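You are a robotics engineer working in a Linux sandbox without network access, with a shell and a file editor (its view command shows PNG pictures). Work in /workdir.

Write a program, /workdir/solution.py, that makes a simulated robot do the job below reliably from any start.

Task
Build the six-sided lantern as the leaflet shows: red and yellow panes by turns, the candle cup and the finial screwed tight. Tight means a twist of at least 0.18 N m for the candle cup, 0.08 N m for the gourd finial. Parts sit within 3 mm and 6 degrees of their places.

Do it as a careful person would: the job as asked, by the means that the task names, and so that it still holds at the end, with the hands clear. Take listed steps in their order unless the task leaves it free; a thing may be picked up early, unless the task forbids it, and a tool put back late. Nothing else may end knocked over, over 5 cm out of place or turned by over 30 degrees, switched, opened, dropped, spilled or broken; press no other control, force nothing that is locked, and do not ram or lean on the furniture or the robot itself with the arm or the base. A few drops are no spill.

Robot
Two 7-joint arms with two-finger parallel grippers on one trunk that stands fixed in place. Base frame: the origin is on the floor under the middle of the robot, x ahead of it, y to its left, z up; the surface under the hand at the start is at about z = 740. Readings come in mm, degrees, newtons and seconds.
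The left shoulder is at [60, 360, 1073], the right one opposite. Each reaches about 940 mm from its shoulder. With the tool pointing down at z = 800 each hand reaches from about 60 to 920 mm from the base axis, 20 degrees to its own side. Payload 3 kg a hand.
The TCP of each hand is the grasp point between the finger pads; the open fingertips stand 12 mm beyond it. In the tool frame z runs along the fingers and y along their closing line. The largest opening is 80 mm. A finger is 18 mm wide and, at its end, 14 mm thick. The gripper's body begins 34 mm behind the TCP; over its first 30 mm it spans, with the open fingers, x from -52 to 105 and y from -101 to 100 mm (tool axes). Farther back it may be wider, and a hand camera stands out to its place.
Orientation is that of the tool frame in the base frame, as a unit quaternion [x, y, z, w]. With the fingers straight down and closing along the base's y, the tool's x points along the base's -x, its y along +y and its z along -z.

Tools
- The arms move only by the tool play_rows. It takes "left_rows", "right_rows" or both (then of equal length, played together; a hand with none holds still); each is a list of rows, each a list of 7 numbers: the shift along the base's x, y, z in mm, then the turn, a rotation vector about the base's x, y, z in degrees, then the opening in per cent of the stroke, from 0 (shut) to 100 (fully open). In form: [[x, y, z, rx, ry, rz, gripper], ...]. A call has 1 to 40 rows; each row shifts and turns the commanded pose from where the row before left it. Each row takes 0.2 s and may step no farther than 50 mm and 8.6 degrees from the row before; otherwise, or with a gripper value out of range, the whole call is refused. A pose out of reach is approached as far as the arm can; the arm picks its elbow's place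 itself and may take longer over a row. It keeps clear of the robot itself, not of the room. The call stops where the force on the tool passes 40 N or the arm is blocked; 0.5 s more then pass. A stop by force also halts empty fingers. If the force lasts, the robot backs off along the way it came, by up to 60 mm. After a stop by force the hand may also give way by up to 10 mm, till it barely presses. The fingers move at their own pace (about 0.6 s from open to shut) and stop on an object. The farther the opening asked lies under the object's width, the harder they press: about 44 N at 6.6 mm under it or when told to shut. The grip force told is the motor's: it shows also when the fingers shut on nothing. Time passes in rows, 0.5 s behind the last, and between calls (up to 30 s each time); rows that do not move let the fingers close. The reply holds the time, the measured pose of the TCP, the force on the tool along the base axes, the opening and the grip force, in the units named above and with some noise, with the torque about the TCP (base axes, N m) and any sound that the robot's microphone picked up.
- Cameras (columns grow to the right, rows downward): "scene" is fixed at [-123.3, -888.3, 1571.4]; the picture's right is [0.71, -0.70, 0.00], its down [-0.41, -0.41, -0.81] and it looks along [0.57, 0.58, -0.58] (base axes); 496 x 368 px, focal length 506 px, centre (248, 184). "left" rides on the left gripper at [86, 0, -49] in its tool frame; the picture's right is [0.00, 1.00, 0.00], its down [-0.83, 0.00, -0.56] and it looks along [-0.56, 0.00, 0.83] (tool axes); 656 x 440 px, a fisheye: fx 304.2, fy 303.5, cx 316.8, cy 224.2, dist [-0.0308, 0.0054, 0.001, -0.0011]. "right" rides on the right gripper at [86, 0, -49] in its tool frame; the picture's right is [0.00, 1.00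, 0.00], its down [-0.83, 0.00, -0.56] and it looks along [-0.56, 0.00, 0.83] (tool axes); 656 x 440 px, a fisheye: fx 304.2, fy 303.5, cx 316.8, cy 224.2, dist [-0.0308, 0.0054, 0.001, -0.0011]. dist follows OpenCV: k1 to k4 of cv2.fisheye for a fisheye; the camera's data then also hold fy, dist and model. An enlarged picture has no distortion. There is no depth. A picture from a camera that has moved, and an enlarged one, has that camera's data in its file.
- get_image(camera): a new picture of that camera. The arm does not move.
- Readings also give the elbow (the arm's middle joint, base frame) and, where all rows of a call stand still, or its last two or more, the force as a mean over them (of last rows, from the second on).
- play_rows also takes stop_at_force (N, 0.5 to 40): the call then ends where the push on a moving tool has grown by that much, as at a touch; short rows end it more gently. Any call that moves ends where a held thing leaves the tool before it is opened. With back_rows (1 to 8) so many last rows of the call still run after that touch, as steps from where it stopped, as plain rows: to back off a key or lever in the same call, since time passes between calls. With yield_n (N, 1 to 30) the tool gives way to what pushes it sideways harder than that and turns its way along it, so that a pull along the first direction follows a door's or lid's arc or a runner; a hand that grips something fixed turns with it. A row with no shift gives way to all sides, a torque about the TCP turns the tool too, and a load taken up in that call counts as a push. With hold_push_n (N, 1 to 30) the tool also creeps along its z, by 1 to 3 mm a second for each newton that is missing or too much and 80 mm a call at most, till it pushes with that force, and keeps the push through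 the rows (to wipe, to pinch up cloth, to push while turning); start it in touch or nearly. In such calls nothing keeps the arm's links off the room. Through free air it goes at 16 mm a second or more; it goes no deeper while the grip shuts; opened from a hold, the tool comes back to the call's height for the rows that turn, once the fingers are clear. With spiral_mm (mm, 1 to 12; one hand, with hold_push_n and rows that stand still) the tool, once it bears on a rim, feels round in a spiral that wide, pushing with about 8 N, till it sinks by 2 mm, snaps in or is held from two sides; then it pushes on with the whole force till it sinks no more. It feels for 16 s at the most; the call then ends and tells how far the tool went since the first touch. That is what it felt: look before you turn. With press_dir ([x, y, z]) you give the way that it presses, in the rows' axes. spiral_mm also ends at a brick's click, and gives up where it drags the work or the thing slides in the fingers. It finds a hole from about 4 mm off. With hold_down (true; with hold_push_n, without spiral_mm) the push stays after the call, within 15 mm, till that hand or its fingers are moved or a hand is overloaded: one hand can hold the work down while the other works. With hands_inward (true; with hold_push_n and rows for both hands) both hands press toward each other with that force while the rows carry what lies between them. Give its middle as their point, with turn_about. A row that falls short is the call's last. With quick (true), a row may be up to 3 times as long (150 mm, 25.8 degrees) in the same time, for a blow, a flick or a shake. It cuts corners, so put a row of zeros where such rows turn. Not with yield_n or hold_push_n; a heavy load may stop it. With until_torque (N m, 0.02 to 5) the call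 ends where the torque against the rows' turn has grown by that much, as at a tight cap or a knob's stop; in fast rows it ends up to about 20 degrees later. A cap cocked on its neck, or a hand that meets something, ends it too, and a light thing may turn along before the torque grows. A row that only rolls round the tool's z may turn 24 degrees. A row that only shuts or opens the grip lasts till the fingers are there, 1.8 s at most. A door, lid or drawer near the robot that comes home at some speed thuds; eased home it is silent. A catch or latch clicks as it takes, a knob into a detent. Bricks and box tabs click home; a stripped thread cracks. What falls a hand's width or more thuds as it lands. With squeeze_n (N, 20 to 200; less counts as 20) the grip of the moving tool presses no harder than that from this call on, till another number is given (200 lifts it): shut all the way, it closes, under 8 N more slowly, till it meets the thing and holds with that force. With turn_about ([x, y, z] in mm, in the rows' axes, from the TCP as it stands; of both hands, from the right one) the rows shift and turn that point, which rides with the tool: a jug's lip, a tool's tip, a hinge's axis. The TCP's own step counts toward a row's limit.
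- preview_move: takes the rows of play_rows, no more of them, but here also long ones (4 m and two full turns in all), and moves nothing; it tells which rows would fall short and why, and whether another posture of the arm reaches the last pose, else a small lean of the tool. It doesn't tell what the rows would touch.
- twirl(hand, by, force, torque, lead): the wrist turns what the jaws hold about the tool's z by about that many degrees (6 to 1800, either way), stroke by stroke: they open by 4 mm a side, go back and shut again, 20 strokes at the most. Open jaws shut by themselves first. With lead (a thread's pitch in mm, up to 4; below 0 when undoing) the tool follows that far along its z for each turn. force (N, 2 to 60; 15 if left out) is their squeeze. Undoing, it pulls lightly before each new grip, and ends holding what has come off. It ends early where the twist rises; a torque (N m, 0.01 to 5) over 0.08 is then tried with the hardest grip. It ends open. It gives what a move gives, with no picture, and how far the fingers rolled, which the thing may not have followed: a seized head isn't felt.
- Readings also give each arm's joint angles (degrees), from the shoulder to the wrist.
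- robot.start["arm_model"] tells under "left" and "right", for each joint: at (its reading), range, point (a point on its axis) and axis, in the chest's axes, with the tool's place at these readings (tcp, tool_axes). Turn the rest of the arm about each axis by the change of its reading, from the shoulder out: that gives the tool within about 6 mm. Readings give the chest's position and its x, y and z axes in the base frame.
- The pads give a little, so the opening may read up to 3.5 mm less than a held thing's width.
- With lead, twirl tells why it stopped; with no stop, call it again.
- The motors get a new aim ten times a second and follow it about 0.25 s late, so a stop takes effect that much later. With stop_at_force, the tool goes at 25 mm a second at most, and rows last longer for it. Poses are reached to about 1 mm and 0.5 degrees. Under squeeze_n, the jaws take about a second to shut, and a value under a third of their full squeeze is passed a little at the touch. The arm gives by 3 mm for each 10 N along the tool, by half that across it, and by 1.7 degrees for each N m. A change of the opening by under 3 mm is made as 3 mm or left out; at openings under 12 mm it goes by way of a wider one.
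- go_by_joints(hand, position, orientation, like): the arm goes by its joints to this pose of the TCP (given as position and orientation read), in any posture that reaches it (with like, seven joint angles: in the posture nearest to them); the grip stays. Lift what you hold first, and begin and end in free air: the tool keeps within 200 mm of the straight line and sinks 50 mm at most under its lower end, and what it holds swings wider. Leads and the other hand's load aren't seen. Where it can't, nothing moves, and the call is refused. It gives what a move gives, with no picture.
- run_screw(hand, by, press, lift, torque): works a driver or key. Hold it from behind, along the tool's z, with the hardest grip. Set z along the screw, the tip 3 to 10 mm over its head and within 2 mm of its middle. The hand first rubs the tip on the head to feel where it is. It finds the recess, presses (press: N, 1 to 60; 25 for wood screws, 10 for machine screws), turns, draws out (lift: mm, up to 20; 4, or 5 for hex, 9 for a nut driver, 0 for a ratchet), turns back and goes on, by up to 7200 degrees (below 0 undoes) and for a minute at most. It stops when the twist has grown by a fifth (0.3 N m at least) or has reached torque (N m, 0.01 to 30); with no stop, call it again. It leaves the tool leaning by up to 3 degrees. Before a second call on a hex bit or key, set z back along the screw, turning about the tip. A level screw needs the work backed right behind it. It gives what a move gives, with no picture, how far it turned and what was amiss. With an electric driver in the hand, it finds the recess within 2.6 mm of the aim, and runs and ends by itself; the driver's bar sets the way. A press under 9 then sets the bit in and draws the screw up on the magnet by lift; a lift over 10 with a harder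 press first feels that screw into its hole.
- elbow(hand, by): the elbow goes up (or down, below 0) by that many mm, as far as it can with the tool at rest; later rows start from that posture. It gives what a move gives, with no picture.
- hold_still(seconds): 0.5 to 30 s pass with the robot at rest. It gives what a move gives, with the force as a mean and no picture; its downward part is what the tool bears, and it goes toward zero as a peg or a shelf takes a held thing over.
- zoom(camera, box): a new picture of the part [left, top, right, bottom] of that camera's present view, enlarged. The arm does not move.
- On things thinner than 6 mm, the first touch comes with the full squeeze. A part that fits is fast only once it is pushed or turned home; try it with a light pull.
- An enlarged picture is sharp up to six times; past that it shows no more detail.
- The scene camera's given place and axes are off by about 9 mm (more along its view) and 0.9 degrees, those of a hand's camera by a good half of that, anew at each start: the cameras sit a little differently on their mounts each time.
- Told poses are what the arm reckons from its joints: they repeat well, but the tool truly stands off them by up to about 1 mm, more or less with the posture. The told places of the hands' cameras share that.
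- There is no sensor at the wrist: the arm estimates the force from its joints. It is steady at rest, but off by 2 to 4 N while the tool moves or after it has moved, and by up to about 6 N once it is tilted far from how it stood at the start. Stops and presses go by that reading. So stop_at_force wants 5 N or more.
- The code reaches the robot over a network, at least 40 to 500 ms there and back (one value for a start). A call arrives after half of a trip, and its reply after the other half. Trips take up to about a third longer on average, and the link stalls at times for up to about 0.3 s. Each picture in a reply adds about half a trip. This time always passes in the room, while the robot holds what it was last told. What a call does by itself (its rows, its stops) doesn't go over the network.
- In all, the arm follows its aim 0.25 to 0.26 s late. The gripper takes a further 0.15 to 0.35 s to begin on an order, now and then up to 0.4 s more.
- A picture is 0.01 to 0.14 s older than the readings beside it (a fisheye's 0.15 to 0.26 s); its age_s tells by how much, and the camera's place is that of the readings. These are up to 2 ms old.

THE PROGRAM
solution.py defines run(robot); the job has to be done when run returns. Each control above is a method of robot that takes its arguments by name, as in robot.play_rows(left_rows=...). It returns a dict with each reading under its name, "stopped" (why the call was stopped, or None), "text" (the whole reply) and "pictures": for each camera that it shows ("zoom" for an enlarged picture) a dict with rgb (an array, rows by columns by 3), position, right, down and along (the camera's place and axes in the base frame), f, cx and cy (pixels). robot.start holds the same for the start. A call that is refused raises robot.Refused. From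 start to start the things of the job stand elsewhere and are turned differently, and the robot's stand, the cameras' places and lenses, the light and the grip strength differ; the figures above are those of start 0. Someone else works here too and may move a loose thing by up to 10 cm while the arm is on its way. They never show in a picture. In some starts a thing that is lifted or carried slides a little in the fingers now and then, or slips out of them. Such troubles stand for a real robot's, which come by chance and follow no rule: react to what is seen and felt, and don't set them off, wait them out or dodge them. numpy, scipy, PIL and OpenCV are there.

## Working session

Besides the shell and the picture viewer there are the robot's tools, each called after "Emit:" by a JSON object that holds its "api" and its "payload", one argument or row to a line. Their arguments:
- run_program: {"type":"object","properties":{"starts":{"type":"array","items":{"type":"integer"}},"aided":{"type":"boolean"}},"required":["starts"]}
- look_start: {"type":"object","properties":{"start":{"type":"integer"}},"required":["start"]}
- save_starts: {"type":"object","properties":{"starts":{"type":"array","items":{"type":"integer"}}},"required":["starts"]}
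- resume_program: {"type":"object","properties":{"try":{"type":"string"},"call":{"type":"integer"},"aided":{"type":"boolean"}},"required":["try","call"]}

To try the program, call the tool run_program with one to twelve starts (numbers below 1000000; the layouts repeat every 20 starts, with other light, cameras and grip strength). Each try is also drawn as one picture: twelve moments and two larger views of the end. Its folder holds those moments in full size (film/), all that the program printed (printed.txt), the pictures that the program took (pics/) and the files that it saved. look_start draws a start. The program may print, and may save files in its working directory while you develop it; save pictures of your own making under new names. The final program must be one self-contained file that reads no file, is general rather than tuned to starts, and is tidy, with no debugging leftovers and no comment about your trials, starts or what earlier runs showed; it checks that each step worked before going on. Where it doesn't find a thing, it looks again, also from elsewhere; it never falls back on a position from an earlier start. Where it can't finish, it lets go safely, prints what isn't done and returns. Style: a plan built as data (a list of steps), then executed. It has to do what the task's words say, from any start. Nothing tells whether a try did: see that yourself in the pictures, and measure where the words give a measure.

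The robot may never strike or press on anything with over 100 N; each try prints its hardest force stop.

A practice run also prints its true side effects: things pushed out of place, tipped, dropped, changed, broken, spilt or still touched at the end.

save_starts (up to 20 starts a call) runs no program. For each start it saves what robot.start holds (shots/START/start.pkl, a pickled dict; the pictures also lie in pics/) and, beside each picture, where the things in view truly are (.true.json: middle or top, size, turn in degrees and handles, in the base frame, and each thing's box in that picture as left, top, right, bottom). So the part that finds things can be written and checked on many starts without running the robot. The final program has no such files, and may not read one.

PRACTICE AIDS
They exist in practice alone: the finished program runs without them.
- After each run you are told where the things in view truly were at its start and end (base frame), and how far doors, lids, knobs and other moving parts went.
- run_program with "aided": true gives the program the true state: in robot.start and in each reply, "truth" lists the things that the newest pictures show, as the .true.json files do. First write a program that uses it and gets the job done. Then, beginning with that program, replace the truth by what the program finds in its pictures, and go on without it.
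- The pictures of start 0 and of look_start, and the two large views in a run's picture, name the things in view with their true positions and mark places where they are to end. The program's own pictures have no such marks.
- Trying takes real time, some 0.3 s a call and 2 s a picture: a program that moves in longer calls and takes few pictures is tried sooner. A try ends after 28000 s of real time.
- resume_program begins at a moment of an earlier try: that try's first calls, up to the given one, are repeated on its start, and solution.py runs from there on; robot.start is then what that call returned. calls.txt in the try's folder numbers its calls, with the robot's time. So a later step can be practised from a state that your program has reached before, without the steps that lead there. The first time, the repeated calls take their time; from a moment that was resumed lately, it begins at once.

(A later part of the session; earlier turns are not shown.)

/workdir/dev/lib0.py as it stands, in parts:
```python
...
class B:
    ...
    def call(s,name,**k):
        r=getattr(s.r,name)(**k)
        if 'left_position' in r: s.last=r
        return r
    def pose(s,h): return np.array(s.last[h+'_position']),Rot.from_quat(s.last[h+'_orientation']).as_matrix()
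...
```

View /tmp/m.png

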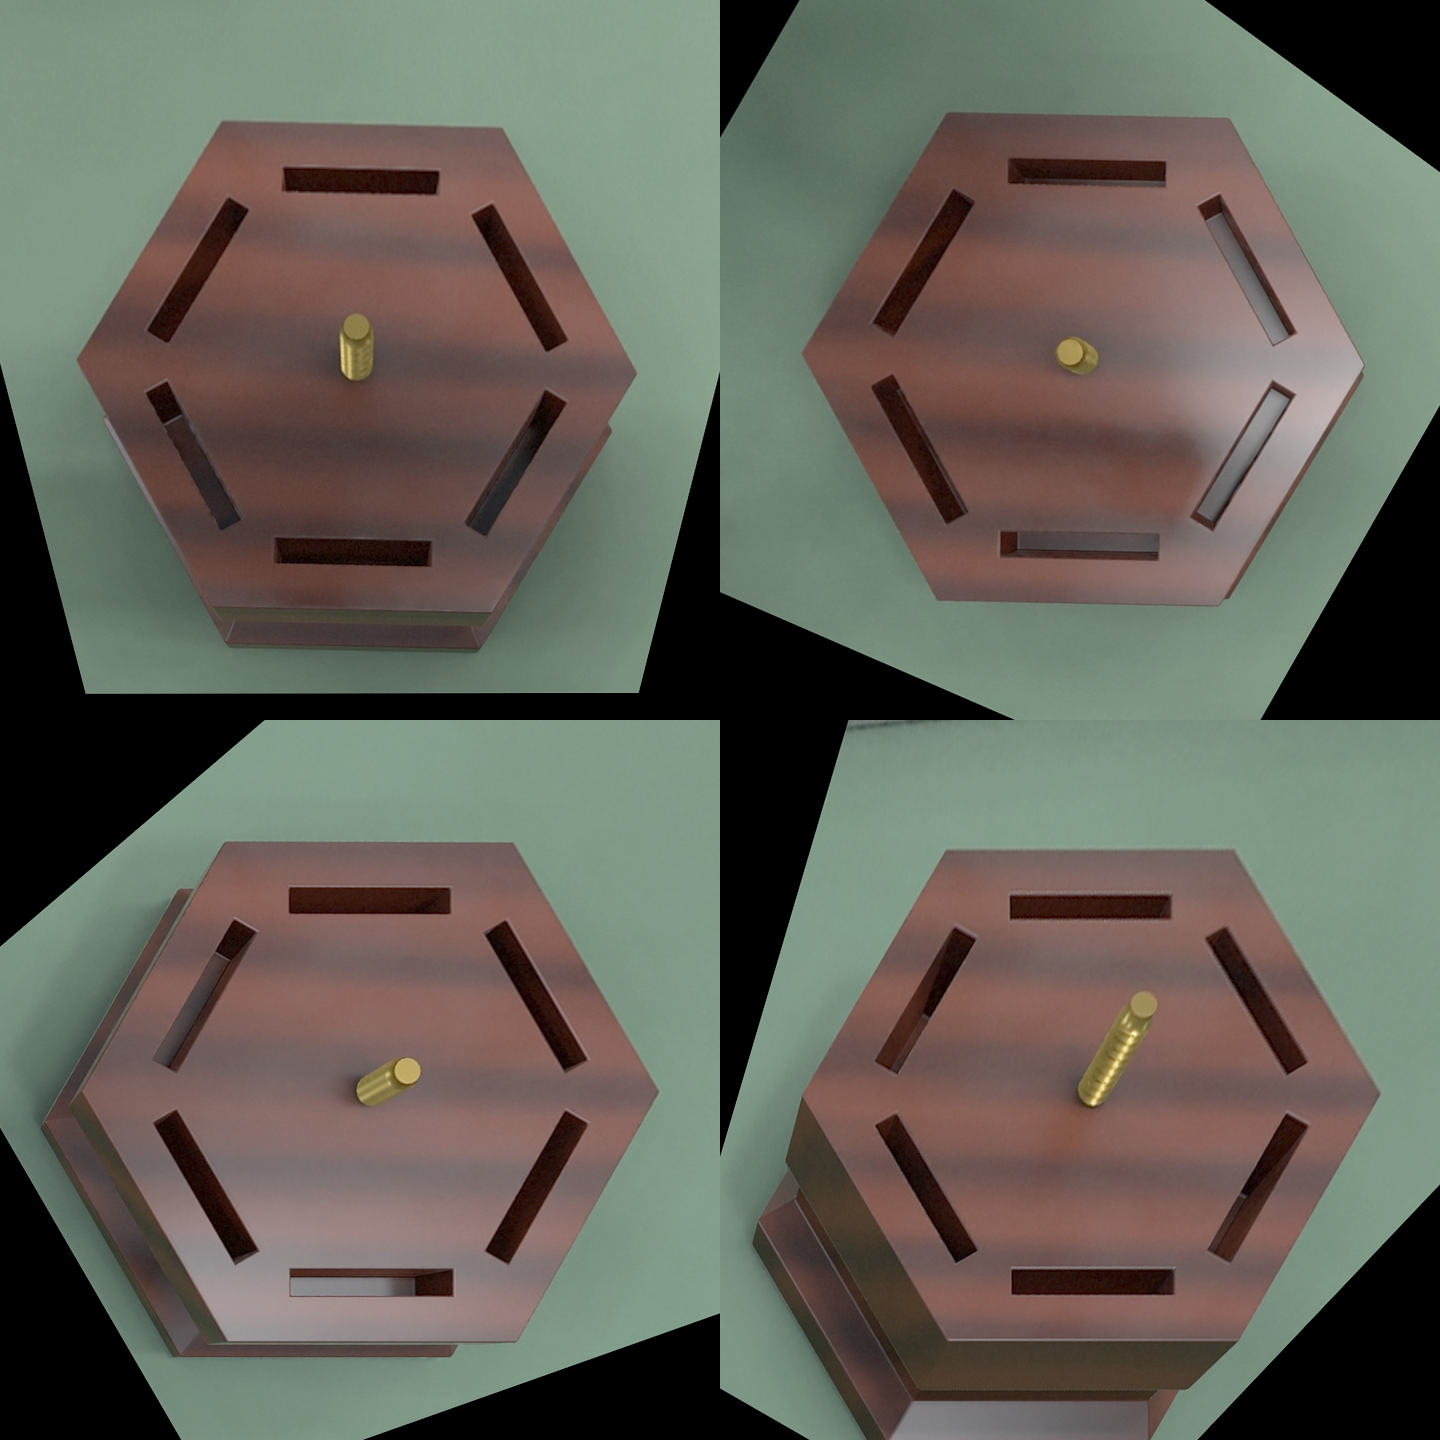

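```bash
cd /workdir; cat > /tmp/a.py <<'E'
import pickle,numpy as np,cv2
from scipy.spatial.transform import Rotation as Rot
np.set_printoptions(precision=3,suppress=True,linewidth=170)
for s in range(0,20,2):
    st=pickle.load(open(f'shots/{s}/start.pkl','rb'))
    for h in ['right','left']:
        p=st['pictures'][h]; t=np.array(st[h+'_position']); R=Rot.from_quat(st[h+'_orientation']).as_matrix()
        A=np.c_[p['right'],p['down'],p['along']]
        m=st['arm_model'][h]; R2=np.array(st['chest axes']).T@np.array(m['tool_axes']).T
        print(s,h,R.T@(p['position']-t),(R2.T@A)[:,2],(R2.T@A)[:,0],p['f'],p['fy'],p['cx'],p['cy'],p['dist'], np.array(m['tcp'])+st['chest position']-t)
E
python3 /tmp/a.py; python3 - <<'E'
import cv2,numpy as np
ims=[cv2.imread(f'/workdir/shots/{s}/pics/000_right.png') for s in range(20)]
ims=[cv2.resize(i,(492,330),interpolation=cv2.INTER_AREA) for i in ims]
cv2.imwrite('/tmp/m.png',np.vstack([np.hstack(ims[r*4:r*4+4]) for r in range(5)]))
E
```

```text
0 right [ 86.8    -0.403 -48.601] [-0.563 -0.001  0.826] [-0.001  1.     0.   ] 304.2 303.5 316.8 224.2 [-0.031  0.005  0.001 -0.001] [-0.2 -0.2 -0.1]
0 left [ 86.698   0.1   -48.927] [-0.563 -0.001  0.826] [-0.  1.  0.] 304.2 303.5 316.8 224.2 [-0.031  0.005  0.001 -0.001] [ 0.  -0.4  0.1]
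2 right [ 85.2   0.6 -48.6] [-0.562  0.     0.827] [ 0.001  1.    -0.   ] 304.2 303.5 316.8 224.2 [-0.031  0.005  0.001 -0.001] [ 0.   0.3 -0.1]
2 left [ 85.401  -0.626 -48.499] [-0.562  0.     0.827] [ 0.  1. -0.] 304.2 303.5 316.8 224.2 [-0.031  0.005  0.001 -0.001] [ 0.   0.2 -0.1]
4 right [ 85.798  -0.972 -48.7  ] [-0.563  0.     0.826] [ 0.     1.    -0.001] 304.2 303.5 316.8 224.2 [-0.031  0.005  0.001 -0.001] [-0.3 -0.3  0.2]
4 left [ 86.801  -0.426 -48.5  ] [-0.563  0.     0.826] [ 0.  1. -0.] 304.2 303.5 316.8 224.2 [-0.031  0.005  0.001 -0.001] [-0.1 -0.2 -0. ]
6 right [ 85.6   0.3 -48.5] [-0.563  0.     0.827] [ 0.  1. -0.] 304.2 303.5 316.8 224.2 [-0.031  0.005  0.001 -0.001] [-0.1 -0.2 -0.1]
6 left [ 85.4  -0.3 -48.6] [-0.563  0.     0.827] [ 0.  1. -0.] 304.2 303.5 316.8 224.2 [-0.031  0.005  0.001 -0.001] [ 0.3 -0.3  0. ]
8 right [ 86.8   0.3 -48.8] [-0.564 -0.     0.826] [-0.001  1.    -0.   ] 304.2 303.5 316.8 224.2 [-0.031  0.005  0.001 -0.001] [-0.1 -0.3  0. ]
8 left [ 85.799   0.472 -48.3  ] [-0.563 -0.     0.826] [-0.001  1.    -0.   ] 304.2 303.5 316.8 224.2 [-0.031  0.005  0.001 -0.001] [ 0.1 -0.1 -0.2]
10 right [ 84.9   -0.13 -48.7 ] [-0.561  0.     0.827] [0.001 1.    0.   ] 304.2 303.5 316.8 224.2 [-0.031  0.005  0.001 -0.001] [ 0.3 -0.3  0.3]
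10 left [ 85.6  -0.8 -48.9] [-0.561  0.     0.828] [0. 1. 0.] 304.2 303.5 316.8 224.2 [-0.031  0.005  0.001 -0.001] [ 0.5 -0.3  0.3]
12 right [ 85.    0.  -48.6] [-0.563  0.001  0.827] [ 0.001  1.    -0.001] 304.2 303.5 316.8 224.2 [-0.031  0.005  0.001 -0.001] [-0.2 -0.1  0. ]
12 left [ 83.402  -0.833 -45.5  ] [-0.563  0.001  0.826] [ 0.001  1.    -0.001] 304.2 303.5 316.8 224.2 [-0.031  0.005  0.001 -0.001] [ 0.1 -0.1 -0.1]
14 right [ 86.2  -0.4 -48.6] [-0.561  0.001  0.828] [-0.     1.    -0.001] 304.2 303.5 316.8 224.2 [-0.031  0.005  0.001 -0.001] [-0.1 -0.2 -0.3]
14 left [ 86.4     0.273 -48.5  ] [-0.561  0.     0.828] [-0.  1. -0.] 304.2 303.5 316.8 224.2 [-0.031  0.005  0.001 -0.001] [-0.1 -0.2 -0.2]
16 right [ 86.3  -0.5 -48.6] [-0.562 -0.001  0.827] [-0.     1.     0.001] 304.2 303.5 316.8 224.2 [-0.031  0.005  0.001 -0.001] [ 0.1 -0.1 -0.2]
16 left [ 86.4  -0.2 -48.6] [-0.562 -0.001  0.827] [-0.     1.     0.001] 304.2 303.5 316.8 224.2 [-0.031  0.005  0.001 -0.001] [ 0.  -0.2 -0.2]
18 right [ 85.406  -1.126 -48.469] [-0.562  0.001  0.827] [ 0.001  1.    -0.001] 304.2 303.5 316.8 224.2 [-0.031  0.005  0.001 -0.001] [ 0.1 -0.3 -0.1]
18 left [ 86.801  -0.526 -48.9  ] [-0.562  0.001  0.827] [ 0.001  1.    -0.001] 304.2 303.5 316.8 224.2 [-0.031  0.005  0.001 -0.001] [-0.1 -0.1  0.1]
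```

View /tmp/m.png

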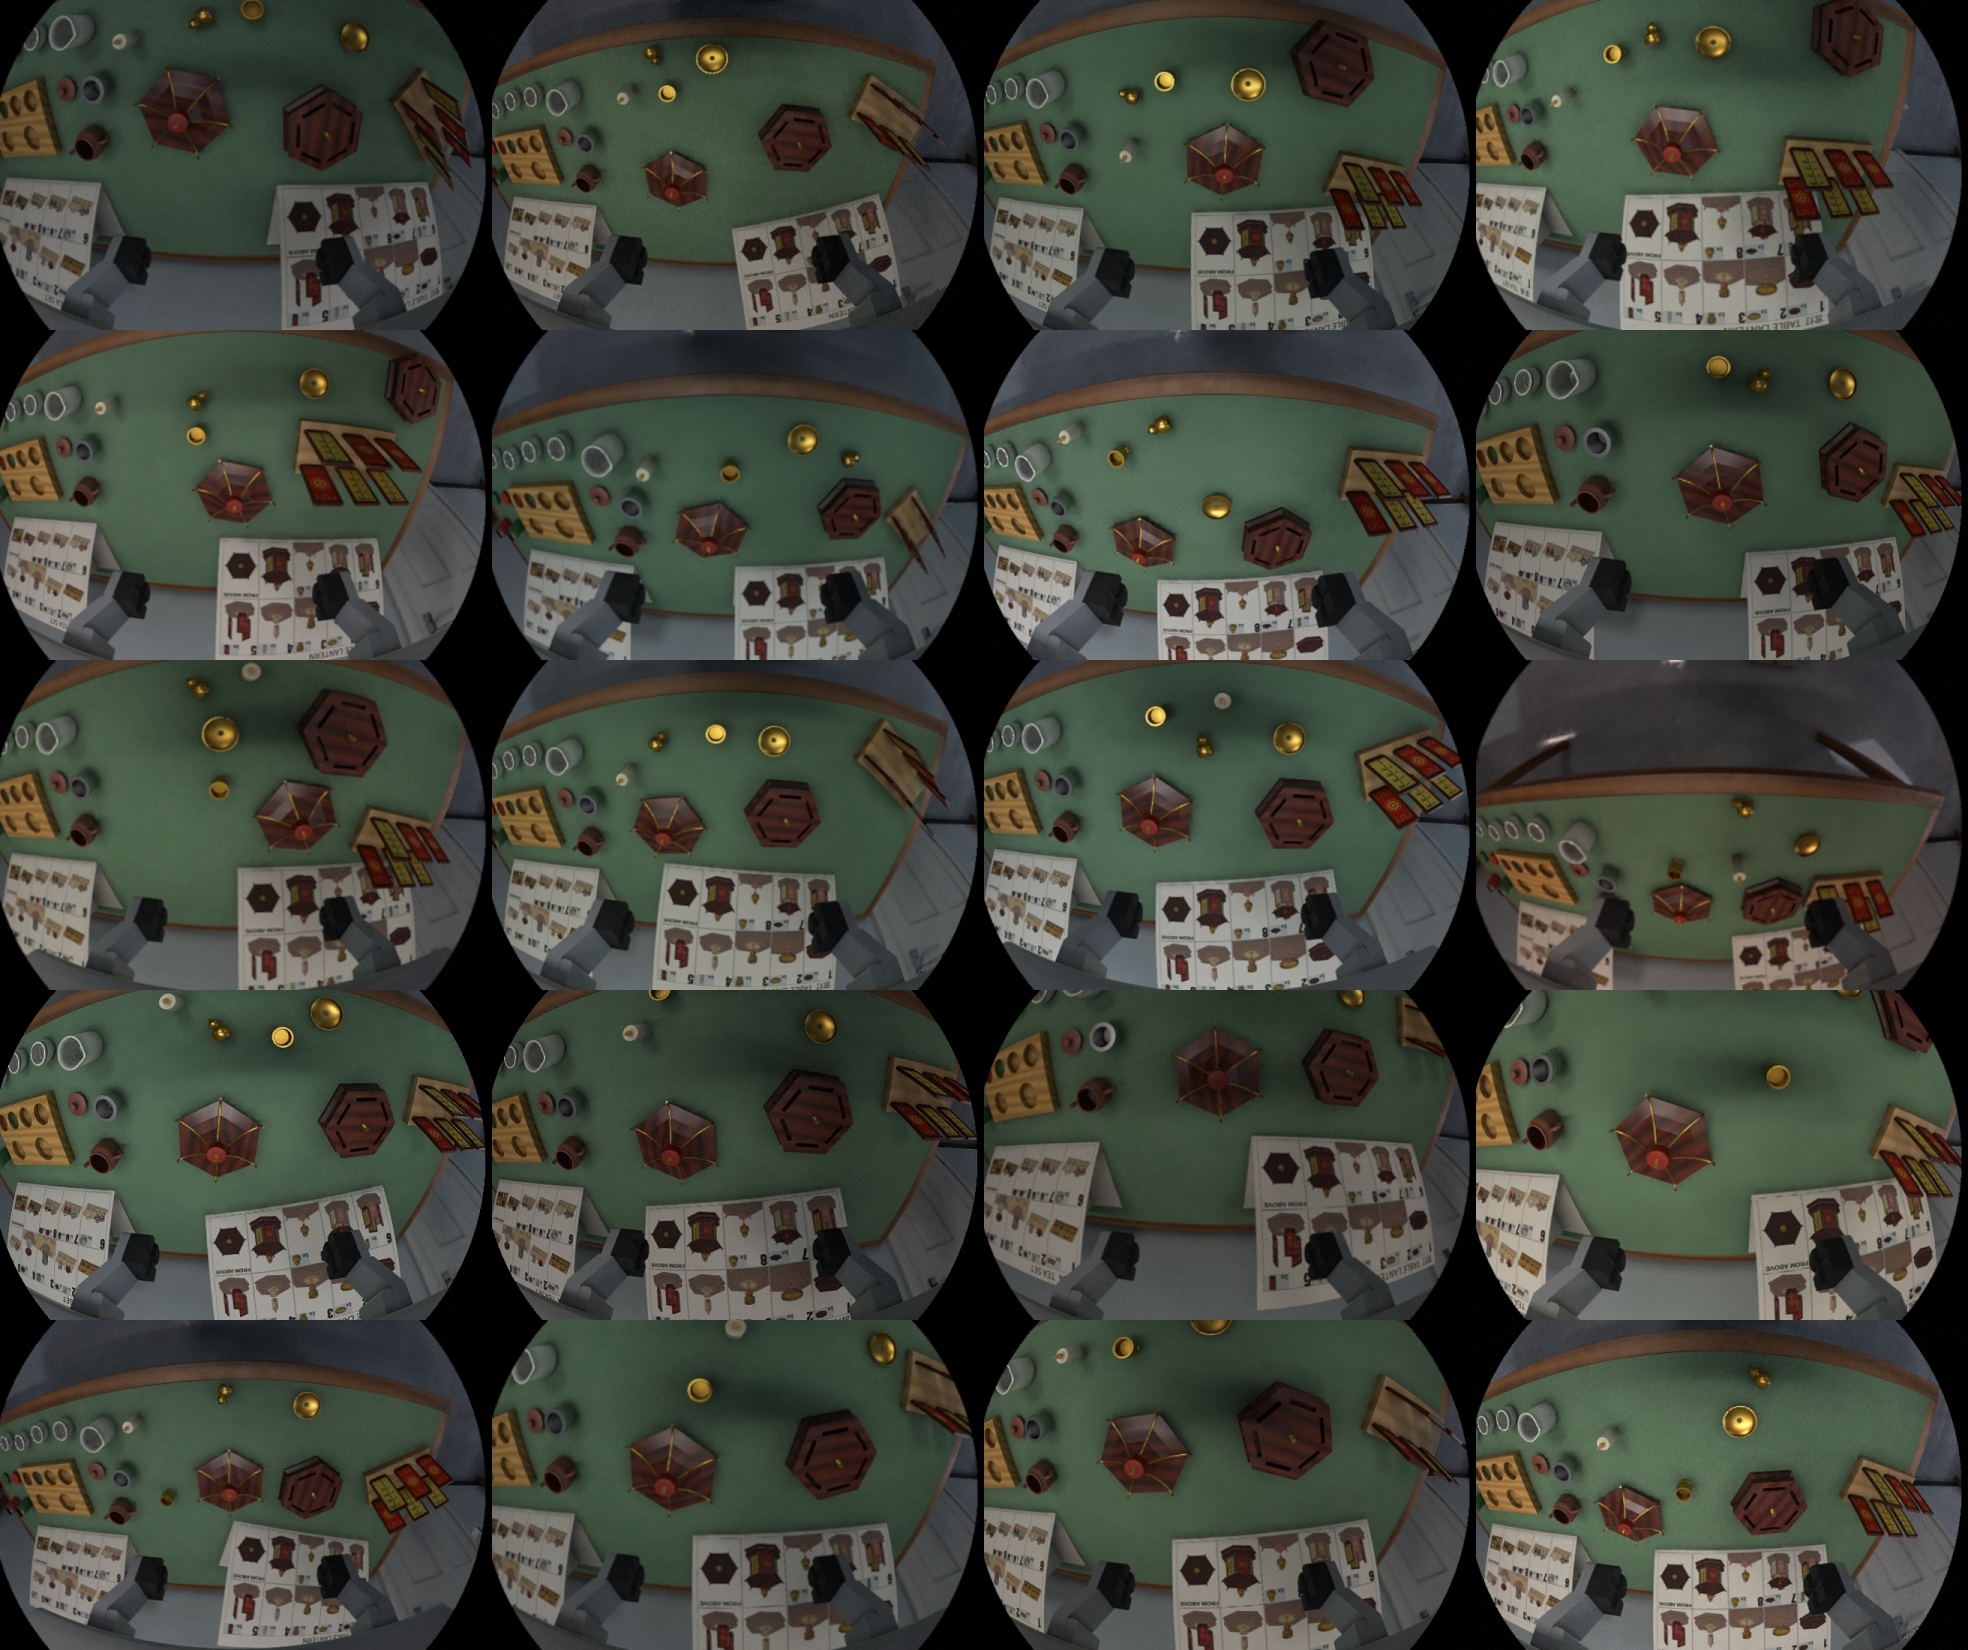

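```bash
cd /workdir; cat dev/lib0.py > solution.py; cat >> solution.py <<'E'
def run(robot):
    np.set_printoptions(precision=2,suppress=True,linewidth=170)
    b=B(robot); h='right'
    cmd=b.pose(h)[0].copy(); Rc=b.pose(h)[1]
    def show(tag,pic=False):
        p,R=b.pose(h); s=''
        if pic:
            c=b.call('zoom',camera=h,box=[200,100,400,300])['pictures']['zoom']; A=np.c_[c['right'],c['down'],c['along']]
            s=f"mount {R.T@(c['position']-p)} {Rot.from_matrix(R.T@A@np.array([[0,1,0],[-.827,0,-.5622],[-.5622,0,.827]])).as_rotvec(degrees=True)}"
        print(tag,b.last['t'],p-cmd,Rot.from_matrix(R@Rc.T).as_rotvec(degrees=True),b.last[h+'_wrist_force'],s)
    def step(d,rv,n,still=0,**k):
        nonlocal cmd,Rc
        b.call('play_rows',right_rows=[[float(x)/n for x in list(d)+list(rv)]+[100]]*n+[[0]*6+[100]]*still,**k)
        cmd=cmd+d; Rc=Rot.from_rotvec(rv,degrees=True).as_matrix()@Rc
    show('start',True)
    for d,rv in [([50,60,-120],[0,0,40]),([-100,-150,0],[0,0,-100]),([100,0,0],[0,20,0])]:
        step(d,rv,15); show('moved')
        for i in range(3):
            b.call('hold_still',seconds=0.5); show('  still',i==2)
    for ax in range(3):
        for i in range(8):
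            d=np.zeros(3); d[ax]=0.25 if i<4 else -0.25
            step(d,[0,0,0],1,1); show(f'small {ax}',i%4==3)
    for i in range(3):
        step([0,0,0],[0,0,0],1,1); show('zero')
    for i in range(3):
        step([0,0,-10],[0,0,0],2,0,stop_at_force=8); show('saf')
    print(b.last['text'])
    print(b.call('hold_still',seconds=0.5)['text'])
E
```

```text
(no output)
```

Emit:
{"api": "run_program", "payload": {
  "starts": [12]
}}

```text
start 12: the program ran to its end; ended at 55 s after 53 calls; force stops 0; side effects: none; picture: runs/005_start12/film.png
truly, at the start (base frame, mm): lantern base middle [640.0, -104.0, 763.0], turned -83.0 degrees; drip pan middle [468.0, -187.0, 746.0], turned 6.0 degrees; battery candle middle [457.0, -403.0, 775.0], turned -162.0 degrees; red lantern pane middle [549.0, 184.0, 806.0], turned -86.0 degrees; yellow lantern pane middle [615.0, 188.0, 806.0], turned -86.0 degrees; red lantern pane middle [554.0, 112.0, 806.0], turned -86.0 degrees; yellow lantern pane middle [620.0, 116.0, 806.0], turned -86.0 degrees; red lantern pane middle [624.0, 44.0, 806.0], turned -86.0 degrees; yellow lantern pane middle [558.0, 40.0, 806.0], turned -86.0 degrees; lantern roof middle [686.0, -350.0, 772.0], turned 174.0 degrees; candle cup middle [511.0, -257.0, 757.0], turned -147.0 degrees; gourd finial middle [500.0, -344.0, 753.0], turned -162.0 degrees; panel holder middle [581.0, 113.0, 750.0], turned -86.0 degrees; steel infuser middle [603.0, -530.0, 759.0], turned -90.0 degrees; small pitcher middle [498.0, -560.0, 771.0], turned -110.0 degrees; small clay pot middle [703.0, -569.0, 765.0], turned -78.0 degrees
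truly, at the end (base frame, mm): lantern base middle [640.0, -104.0, 763.0], turned -83.0 degrees; drip pan middle [468.0, -187.0, 746.0], turned 6.0 degrees; battery candle middle [457.0, -403.0, 775.0], turned -162.0 degrees; red lantern pane middle [549.0, 184.0, 806.0], turned -86.0 degrees; yellow lantern pane middle [615.0, 188.0, 806.0], turned -86.0 degrees; red lantern pane middle [554.0, 112.0, 806.0], turned -86.0 degrees; yellow lantern pane middle [620.0, 116.0, 806.0], turned -86.0 degrees; red lantern pane middle [624.0, 44.0, 806.0], turned -86.0 degrees; yellow lantern pane middle [558.0, 40.0, 806.0], turned -86.0 degrees; lantern roof middle [686.0, -350.0, 772.0], turned 174.0 degrees; candle cup middle [511.0, -257.0, 757.0], turned -147.0 degrees; gourd finial middle [500.0, -344.0, 753.0], turned -162.0 degrees; steel infuser middle [603.0, -530.0, 759.0], turned -90.0 degrees; small clay pot middle [703.0, -569.0, 765.0], turned -78.0 degrees; small pitcher middle [498.0, -560.0, 771.0], turned -110.0 degrees; clay pot lid middle [598.0, -615.0, 753.0], turned -90.0 degrees
2 -0.2] [ 0.05 -0.09 -0.06] [0.4, 1.0, -1.1] 
small 2 42.5 [-0.7   0.2  -0.45] [ 0.05 -0.09 -0.06] [0.4, 1.0, -1.1] 
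small 2 43.5 [-0.7  0.2 -0.7] [ 0.05 -0.09 -0.06] [0.3, 0.9, -1.1] mount [ 85.46   0.84 -49.07] [-0.06  0.07 -0.08]
small 2 44.8 [-0.7   0.2  -0.45] [ 0.05 -0.09 -0.06] [0.3, 1.0, -1.0] 
small 2 45.8 [-0.7  0.2 -0.2] [ 0.05 -0.09 -0.06] [0.4, 1.0, -1.1] 
small 2 46.8 [-0.7   0.2   0.05] [ 0.05 -0.09 -0.06] [0.3, 0.9, -1.1] 
small 2 47.9 [-0.7  0.2  0.3] [ 0.05 -0.09 -0.06] [0.3, 1.0, -1.1] mount [ 85.46   0.84 -49.07] [-0.06  0.07 -0.08]
zero 49.1 [-0.7  0.2  0.3] [ 0.05 -0.09 -0.06] [0.3, 0.9, -1.2] 
zero 50.1 [-0.7  0.2  0.3] [ 0.05 -0.09 -0.06] [0.3, 1.0, -1.1] 
zero 51.2 [-0.7  0.2  0.3] [ 0.05 -0.09 -0.06] [0.3, 1.0, -1.1] 
saf 52.2 [-0.8  0.2 -0.6] [ 0.2  -0.05 -0.09] [1.1, -0.4, 0.3] 
saf 53.2 [-0.3  0.1  0. ] [ 0.05 -0.09 -0.06] [1.9, -0.4, 0.2] 
saf 54.3 [-0.4  0.3 -0.1] [ 0.2  -0.05 -0.09] [1.1, -0.6, -0.1] 
t: 54.3
left_position: [627.8, 158.2, 1050.2]
left_orientation: [-0.001, 1.0, 0.0, 0.0]
left_wrist_force: [0.8, -2.0, -0.4]
left_torque: [0.23, 0.22, -0.01]
left_grip_width: 79.9
left_gripper_force: 0.0
left_joint angles: [16.6, 10.4, 3.1, 108.3, -0.7, 61.3, 20.1]
left_elbow: [191.0, 316.1, 1369.2]
right_position: [629.5, -405.9, 885.7]
right_orientation: [0.493, 0.853, -0.085, -0.151]
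right_wrist_force: [1.1, -0.6, -0.1]
right_torque: [-0.08, 0.12, 0.06]
right_grip_width: 79.9
right_gripper_force: 0.1
right_joint angles: [2.5, 28.5, -7.5, 104.8, 2.3, 66.9, 54.1]
right_elbow: [283.1, -360.9, 1311.9]
right joints allow a turn about the tool's z of: [70.0, -300.0]
chest position: [-0.1, -0.0, 1073.0]
chest axes: [[1.0, 0.0, 0.0], [0.0, 1.0, 0.0], [0.0, 0.0, 1.0]]
t: 55.4
left_position: [627.8, 158.2, 1050.2]
left_orientation: [-0.001, 1.0, 0.0, 0.0]
left_wrist_force: [0.9, -1.9, -0.3]
left_mean force: [0.85, -1.91, -0.33]
left_torque: [0.21, 0.24, 0.0]
left_grip_width: 79.9
left_gripper_force: 0.0
left_joint angles: [16.6, 10.4, 3.1, 108.3, -0.7, 61.3, 20.1]
left_elbow: [191.0, 316.1, 1369.2]
right_position: [629.6, -405.9, 886.1]
right_orientation: [0.493, 0.853, -0.086, -0.15]
right_wrist_force: [1.1, -0.5, -0.1]
right_mean force: [1.1, -0.56, -0.11]
right_torque: [-0.09, 0.13, 0.06]
right_grip_width: 79.9
right_gripper_force: 0.0
right_joint angles: [2.5, 28.4, -7.5, 104.8, 2.3, 66.9, 54.1]
right_elbow: [283.1, -360.9, 1311.9]
chest position: [-0.1, -0.0, 1073.0]
chest axes: [[1.0, 0.0, 0.0], [0.0, 1.0, 0.0], [0.0, 0.0, 1.0]]
```

```bash
cd /workdir; cat runs/005*/printed.txt | head -50
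```

```text
start 0.0 [0. 0. 0.] [0. 0. 0.] [0.0, 0.0, 0.0] mount [ 85.1  -0.2 -48.6] [-0.02 -0.06 -0.12]
moved 3.8 [-0.7  0.2  0. ] [-0.04  0.11 -0.12] [0.2, -0.1, 0.3] 
  still 4.9 [-0.9  0.1 -0.1] [ 0.    0.   -0.23] [0.1, 0.0, 0.3] 
  still 6.1 [-0.9  0.1 -0.1] [ 0.    0.   -0.23] [0.1, 0.0, 0.3] 
  still 7.2 [-0.9  0.1 -0.1] [ 0.    0.   -0.23] [0.0, 0.0, 0.3] mount [ 85.35  -0.78 -48.7 ] [ 0.01 -0.03 -0.11]
moved 11.1 [-1.4 -0.3  0.2] [-0.06 -0.1  -0.26] [0.0, -0.7, -1.4] 
  still 12.2 [-1.3  0.   0.1] [-0.06 -0.1  -0.1 ] [0.0, -0.8, -1.4] 
  still 13.3 [-1.3  0.   0.1] [-0.06 -0.1  -0.1 ] [0.0, -0.8, -1.4] 
  still 14.5 [-1.3  0.   0.1] [-0.06 -0.1  -0.1 ] [0.0, -0.8, -1.4] mount [ 85.73   1.06 -48.35] [ 0.   -0.05 -0.04]
moved 18.3 [-0.9 -0.2  0.6] [ 0.05 -0.09 -0.06] [0.0, 0.6, -1.1] 
  still 19.4 [-0.9 -0.2  0.5] [ 0.05 -0.09 -0.06] [0.6, 0.9, -1.0] 
  still 20.6 [-0.8 -0.2  0.4] [ 0.05 -0.09 -0.06] [0.6, 0.8, -1.0] 
  still 21.7 [-0.9 -0.2  0.4] [ 0.05 -0.09 -0.06] [0.6, 0.9, -1.0] mount [ 85.74   0.76 -48.78] [-0.03  0.08 -0.07]
small 0 23.0 [-1.05 -0.2   0.4 ] [ 0.05 -0.09 -0.06] [0.6, 0.9, -0.9] 
small 0 24.0 [-0.6 -0.8  0.4] [ 0.05 -0.09 -0.06] [0.3, 1.1, -1.5] 
small 0 25.0 [-0.85 -0.7   0.4 ] [ 0.05 -0.09 -0.06] [0.4, 1.2, -1.5] 
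small 0 26.1 [-0.6  0.2  0.5] [ 0.05 -0.09 -0.06] [1.0, 1.3, -1.6] mount [ 85.38   0.77 -48.85] [-0.05  0.08 -0.05]
small 0 27.3 [-0.35  0.1   0.6 ] [ 0.05 -0.09 -0.06] [1.0, 1.2, -1.7] 
small 0 28.3 [-0.1  0.1  0.6] [ 0.05 -0.09 -0.06] [1.0, 1.2, -1.6] 
small 0 29.4 [0.15 0.1  0.6 ] [ 0.05 -0.09 -0.06] [0.9, 1.2, -1.7] 
small 0 30.4 [-0.6  0.2  0.2] [ 0.05 -0.09 -0.06] [0.3, 1.0, -1.1] mount [ 85.61   0.78 -49.13] [-0.06  0.07 -0.08]
small 1 31.7 [-0.7  -0.05  0.3 ] [ 0.05 -0.09 -0.06] [0.3, 1.1, -1.1] 
small 1 32.7 [-0.7 -0.3  0.3] [ 0.05 -0.09 -0.06] [0.3, 1.0, -1.1] 
small 1 33.8 [-0.7  -0.55  0.3 ] [ 0.05 -0.09 -0.06] [0.3, 1.1, -1.1] 
small 1 34.8 [-0.7 -0.8  0.3] [ 0.05 -0.09 -0.06] [0.3, 1.1, -1.1] mount [ 85.54   0.89 -49.07] [-0.06  0.07 -0.08]
small 1 36.0 [-0.7  -0.55  0.3 ] [ 0.05 -0.09 -0.06] [0.3, 1.0, -1.1] 
small 1 37.1 [-0.7 -0.3  0.3] [ 0.05 -0.09 -0.06] [0.3, 1.0, -1.1] 
small 1 38.1 [-0.7  -0.05  0.3 ] [ 0.05 -0.09 -0.06] [0.4, 1.0, -1.1] 
small 1 39.1 [-0.7  0.2  0.3] [ 0.05 -0.09 -0.06] [0.3, 0.9, -1.1] mount [ 85.46   0.84 -49.07] [-0.06  0.07 -0.08]
small 2 40.4 [-0.7   0.2   0.05] [ 0.05 -0.09 -0.06] [0.4, 1.0, -1.1] 
small 2 41.4 [-0.7  0.2 -0.2] [ 0.05 -0.09 -0.06] [0.4, 1.0, -1.1] 
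small 2 42.5 [-0.7   0.2  -0.45] [ 0.05 -0.09 -0.06] [0.4, 1.0, -1.1] 
small 2 43.5 [-0.7  0.2 -0.7] [ 0.05 -0.09 -0.06] [0.3, 0.9, -1.1] mount [ 85.46   0.84 -49.07] [-0.06  0.07 -0.08]
small 2 44.8 [-0.7   0.2  -0.45] [ 0.05 -0.09 -0.06] [0.3, 1.0, -1.0] 
small 2 45.8 [-0.7  0.2 -0.2] [ 0.05 -0.09 -0.06] [0.4, 1.0, -1.1] 
small 2 46.8 [-0.7   0.2   0.05] [ 0.05 -0.09 -0.06] [0.3, 0.9, -1.1] 
small 2 47.9 [-0.7  0.2  0.3] [ 0.05 -0.09 -0.06] [0.3, 1.0, -1.1] mount [ 85.46   0.84 -49.07] [-0.06  0.07 -0.08]
zero 49.1 [-0.7  0.2  0.3] [ 0.05 -0.09 -0.06] [0.3, 0.9, -1.2] 
zero 50.1 [-0.7  0.2  0.3] [ 0.05 -0.09 -0.06] [0.3, 1.0, -1.1] 
zero 51.2 [-0.7  0.2  0.3] [ 0.05 -0.09 -0.06] [0.3, 1.0, -1.1] 
saf 52.2 [-0.8  0.2 -0.6] [ 0.2  -0.05 -0.09] [1.1, -0.4, 0.3] 
saf 53.2 [-0.3  0.1  0. ] [ 0.05 -0.09 -0.06] [1.9, -0.4, 0.2] 
saf 54.3 [-0.4  0.3 -0.1] [ 0.2  -0.05 -0.09] [1.1, -0.6, -0.1] 
t: 54.3
left_position: [627.8, 158.2, 1050.2]
left_orientation: [-0.001, 1.0, 0.0, 0.0]
left_wrist_force: [0.8, -2.0, -0.4]
left_torque: [0.23, 0.22, -0.01]
left_grip_width: 79.9
left_gripper_force: 0.0
```

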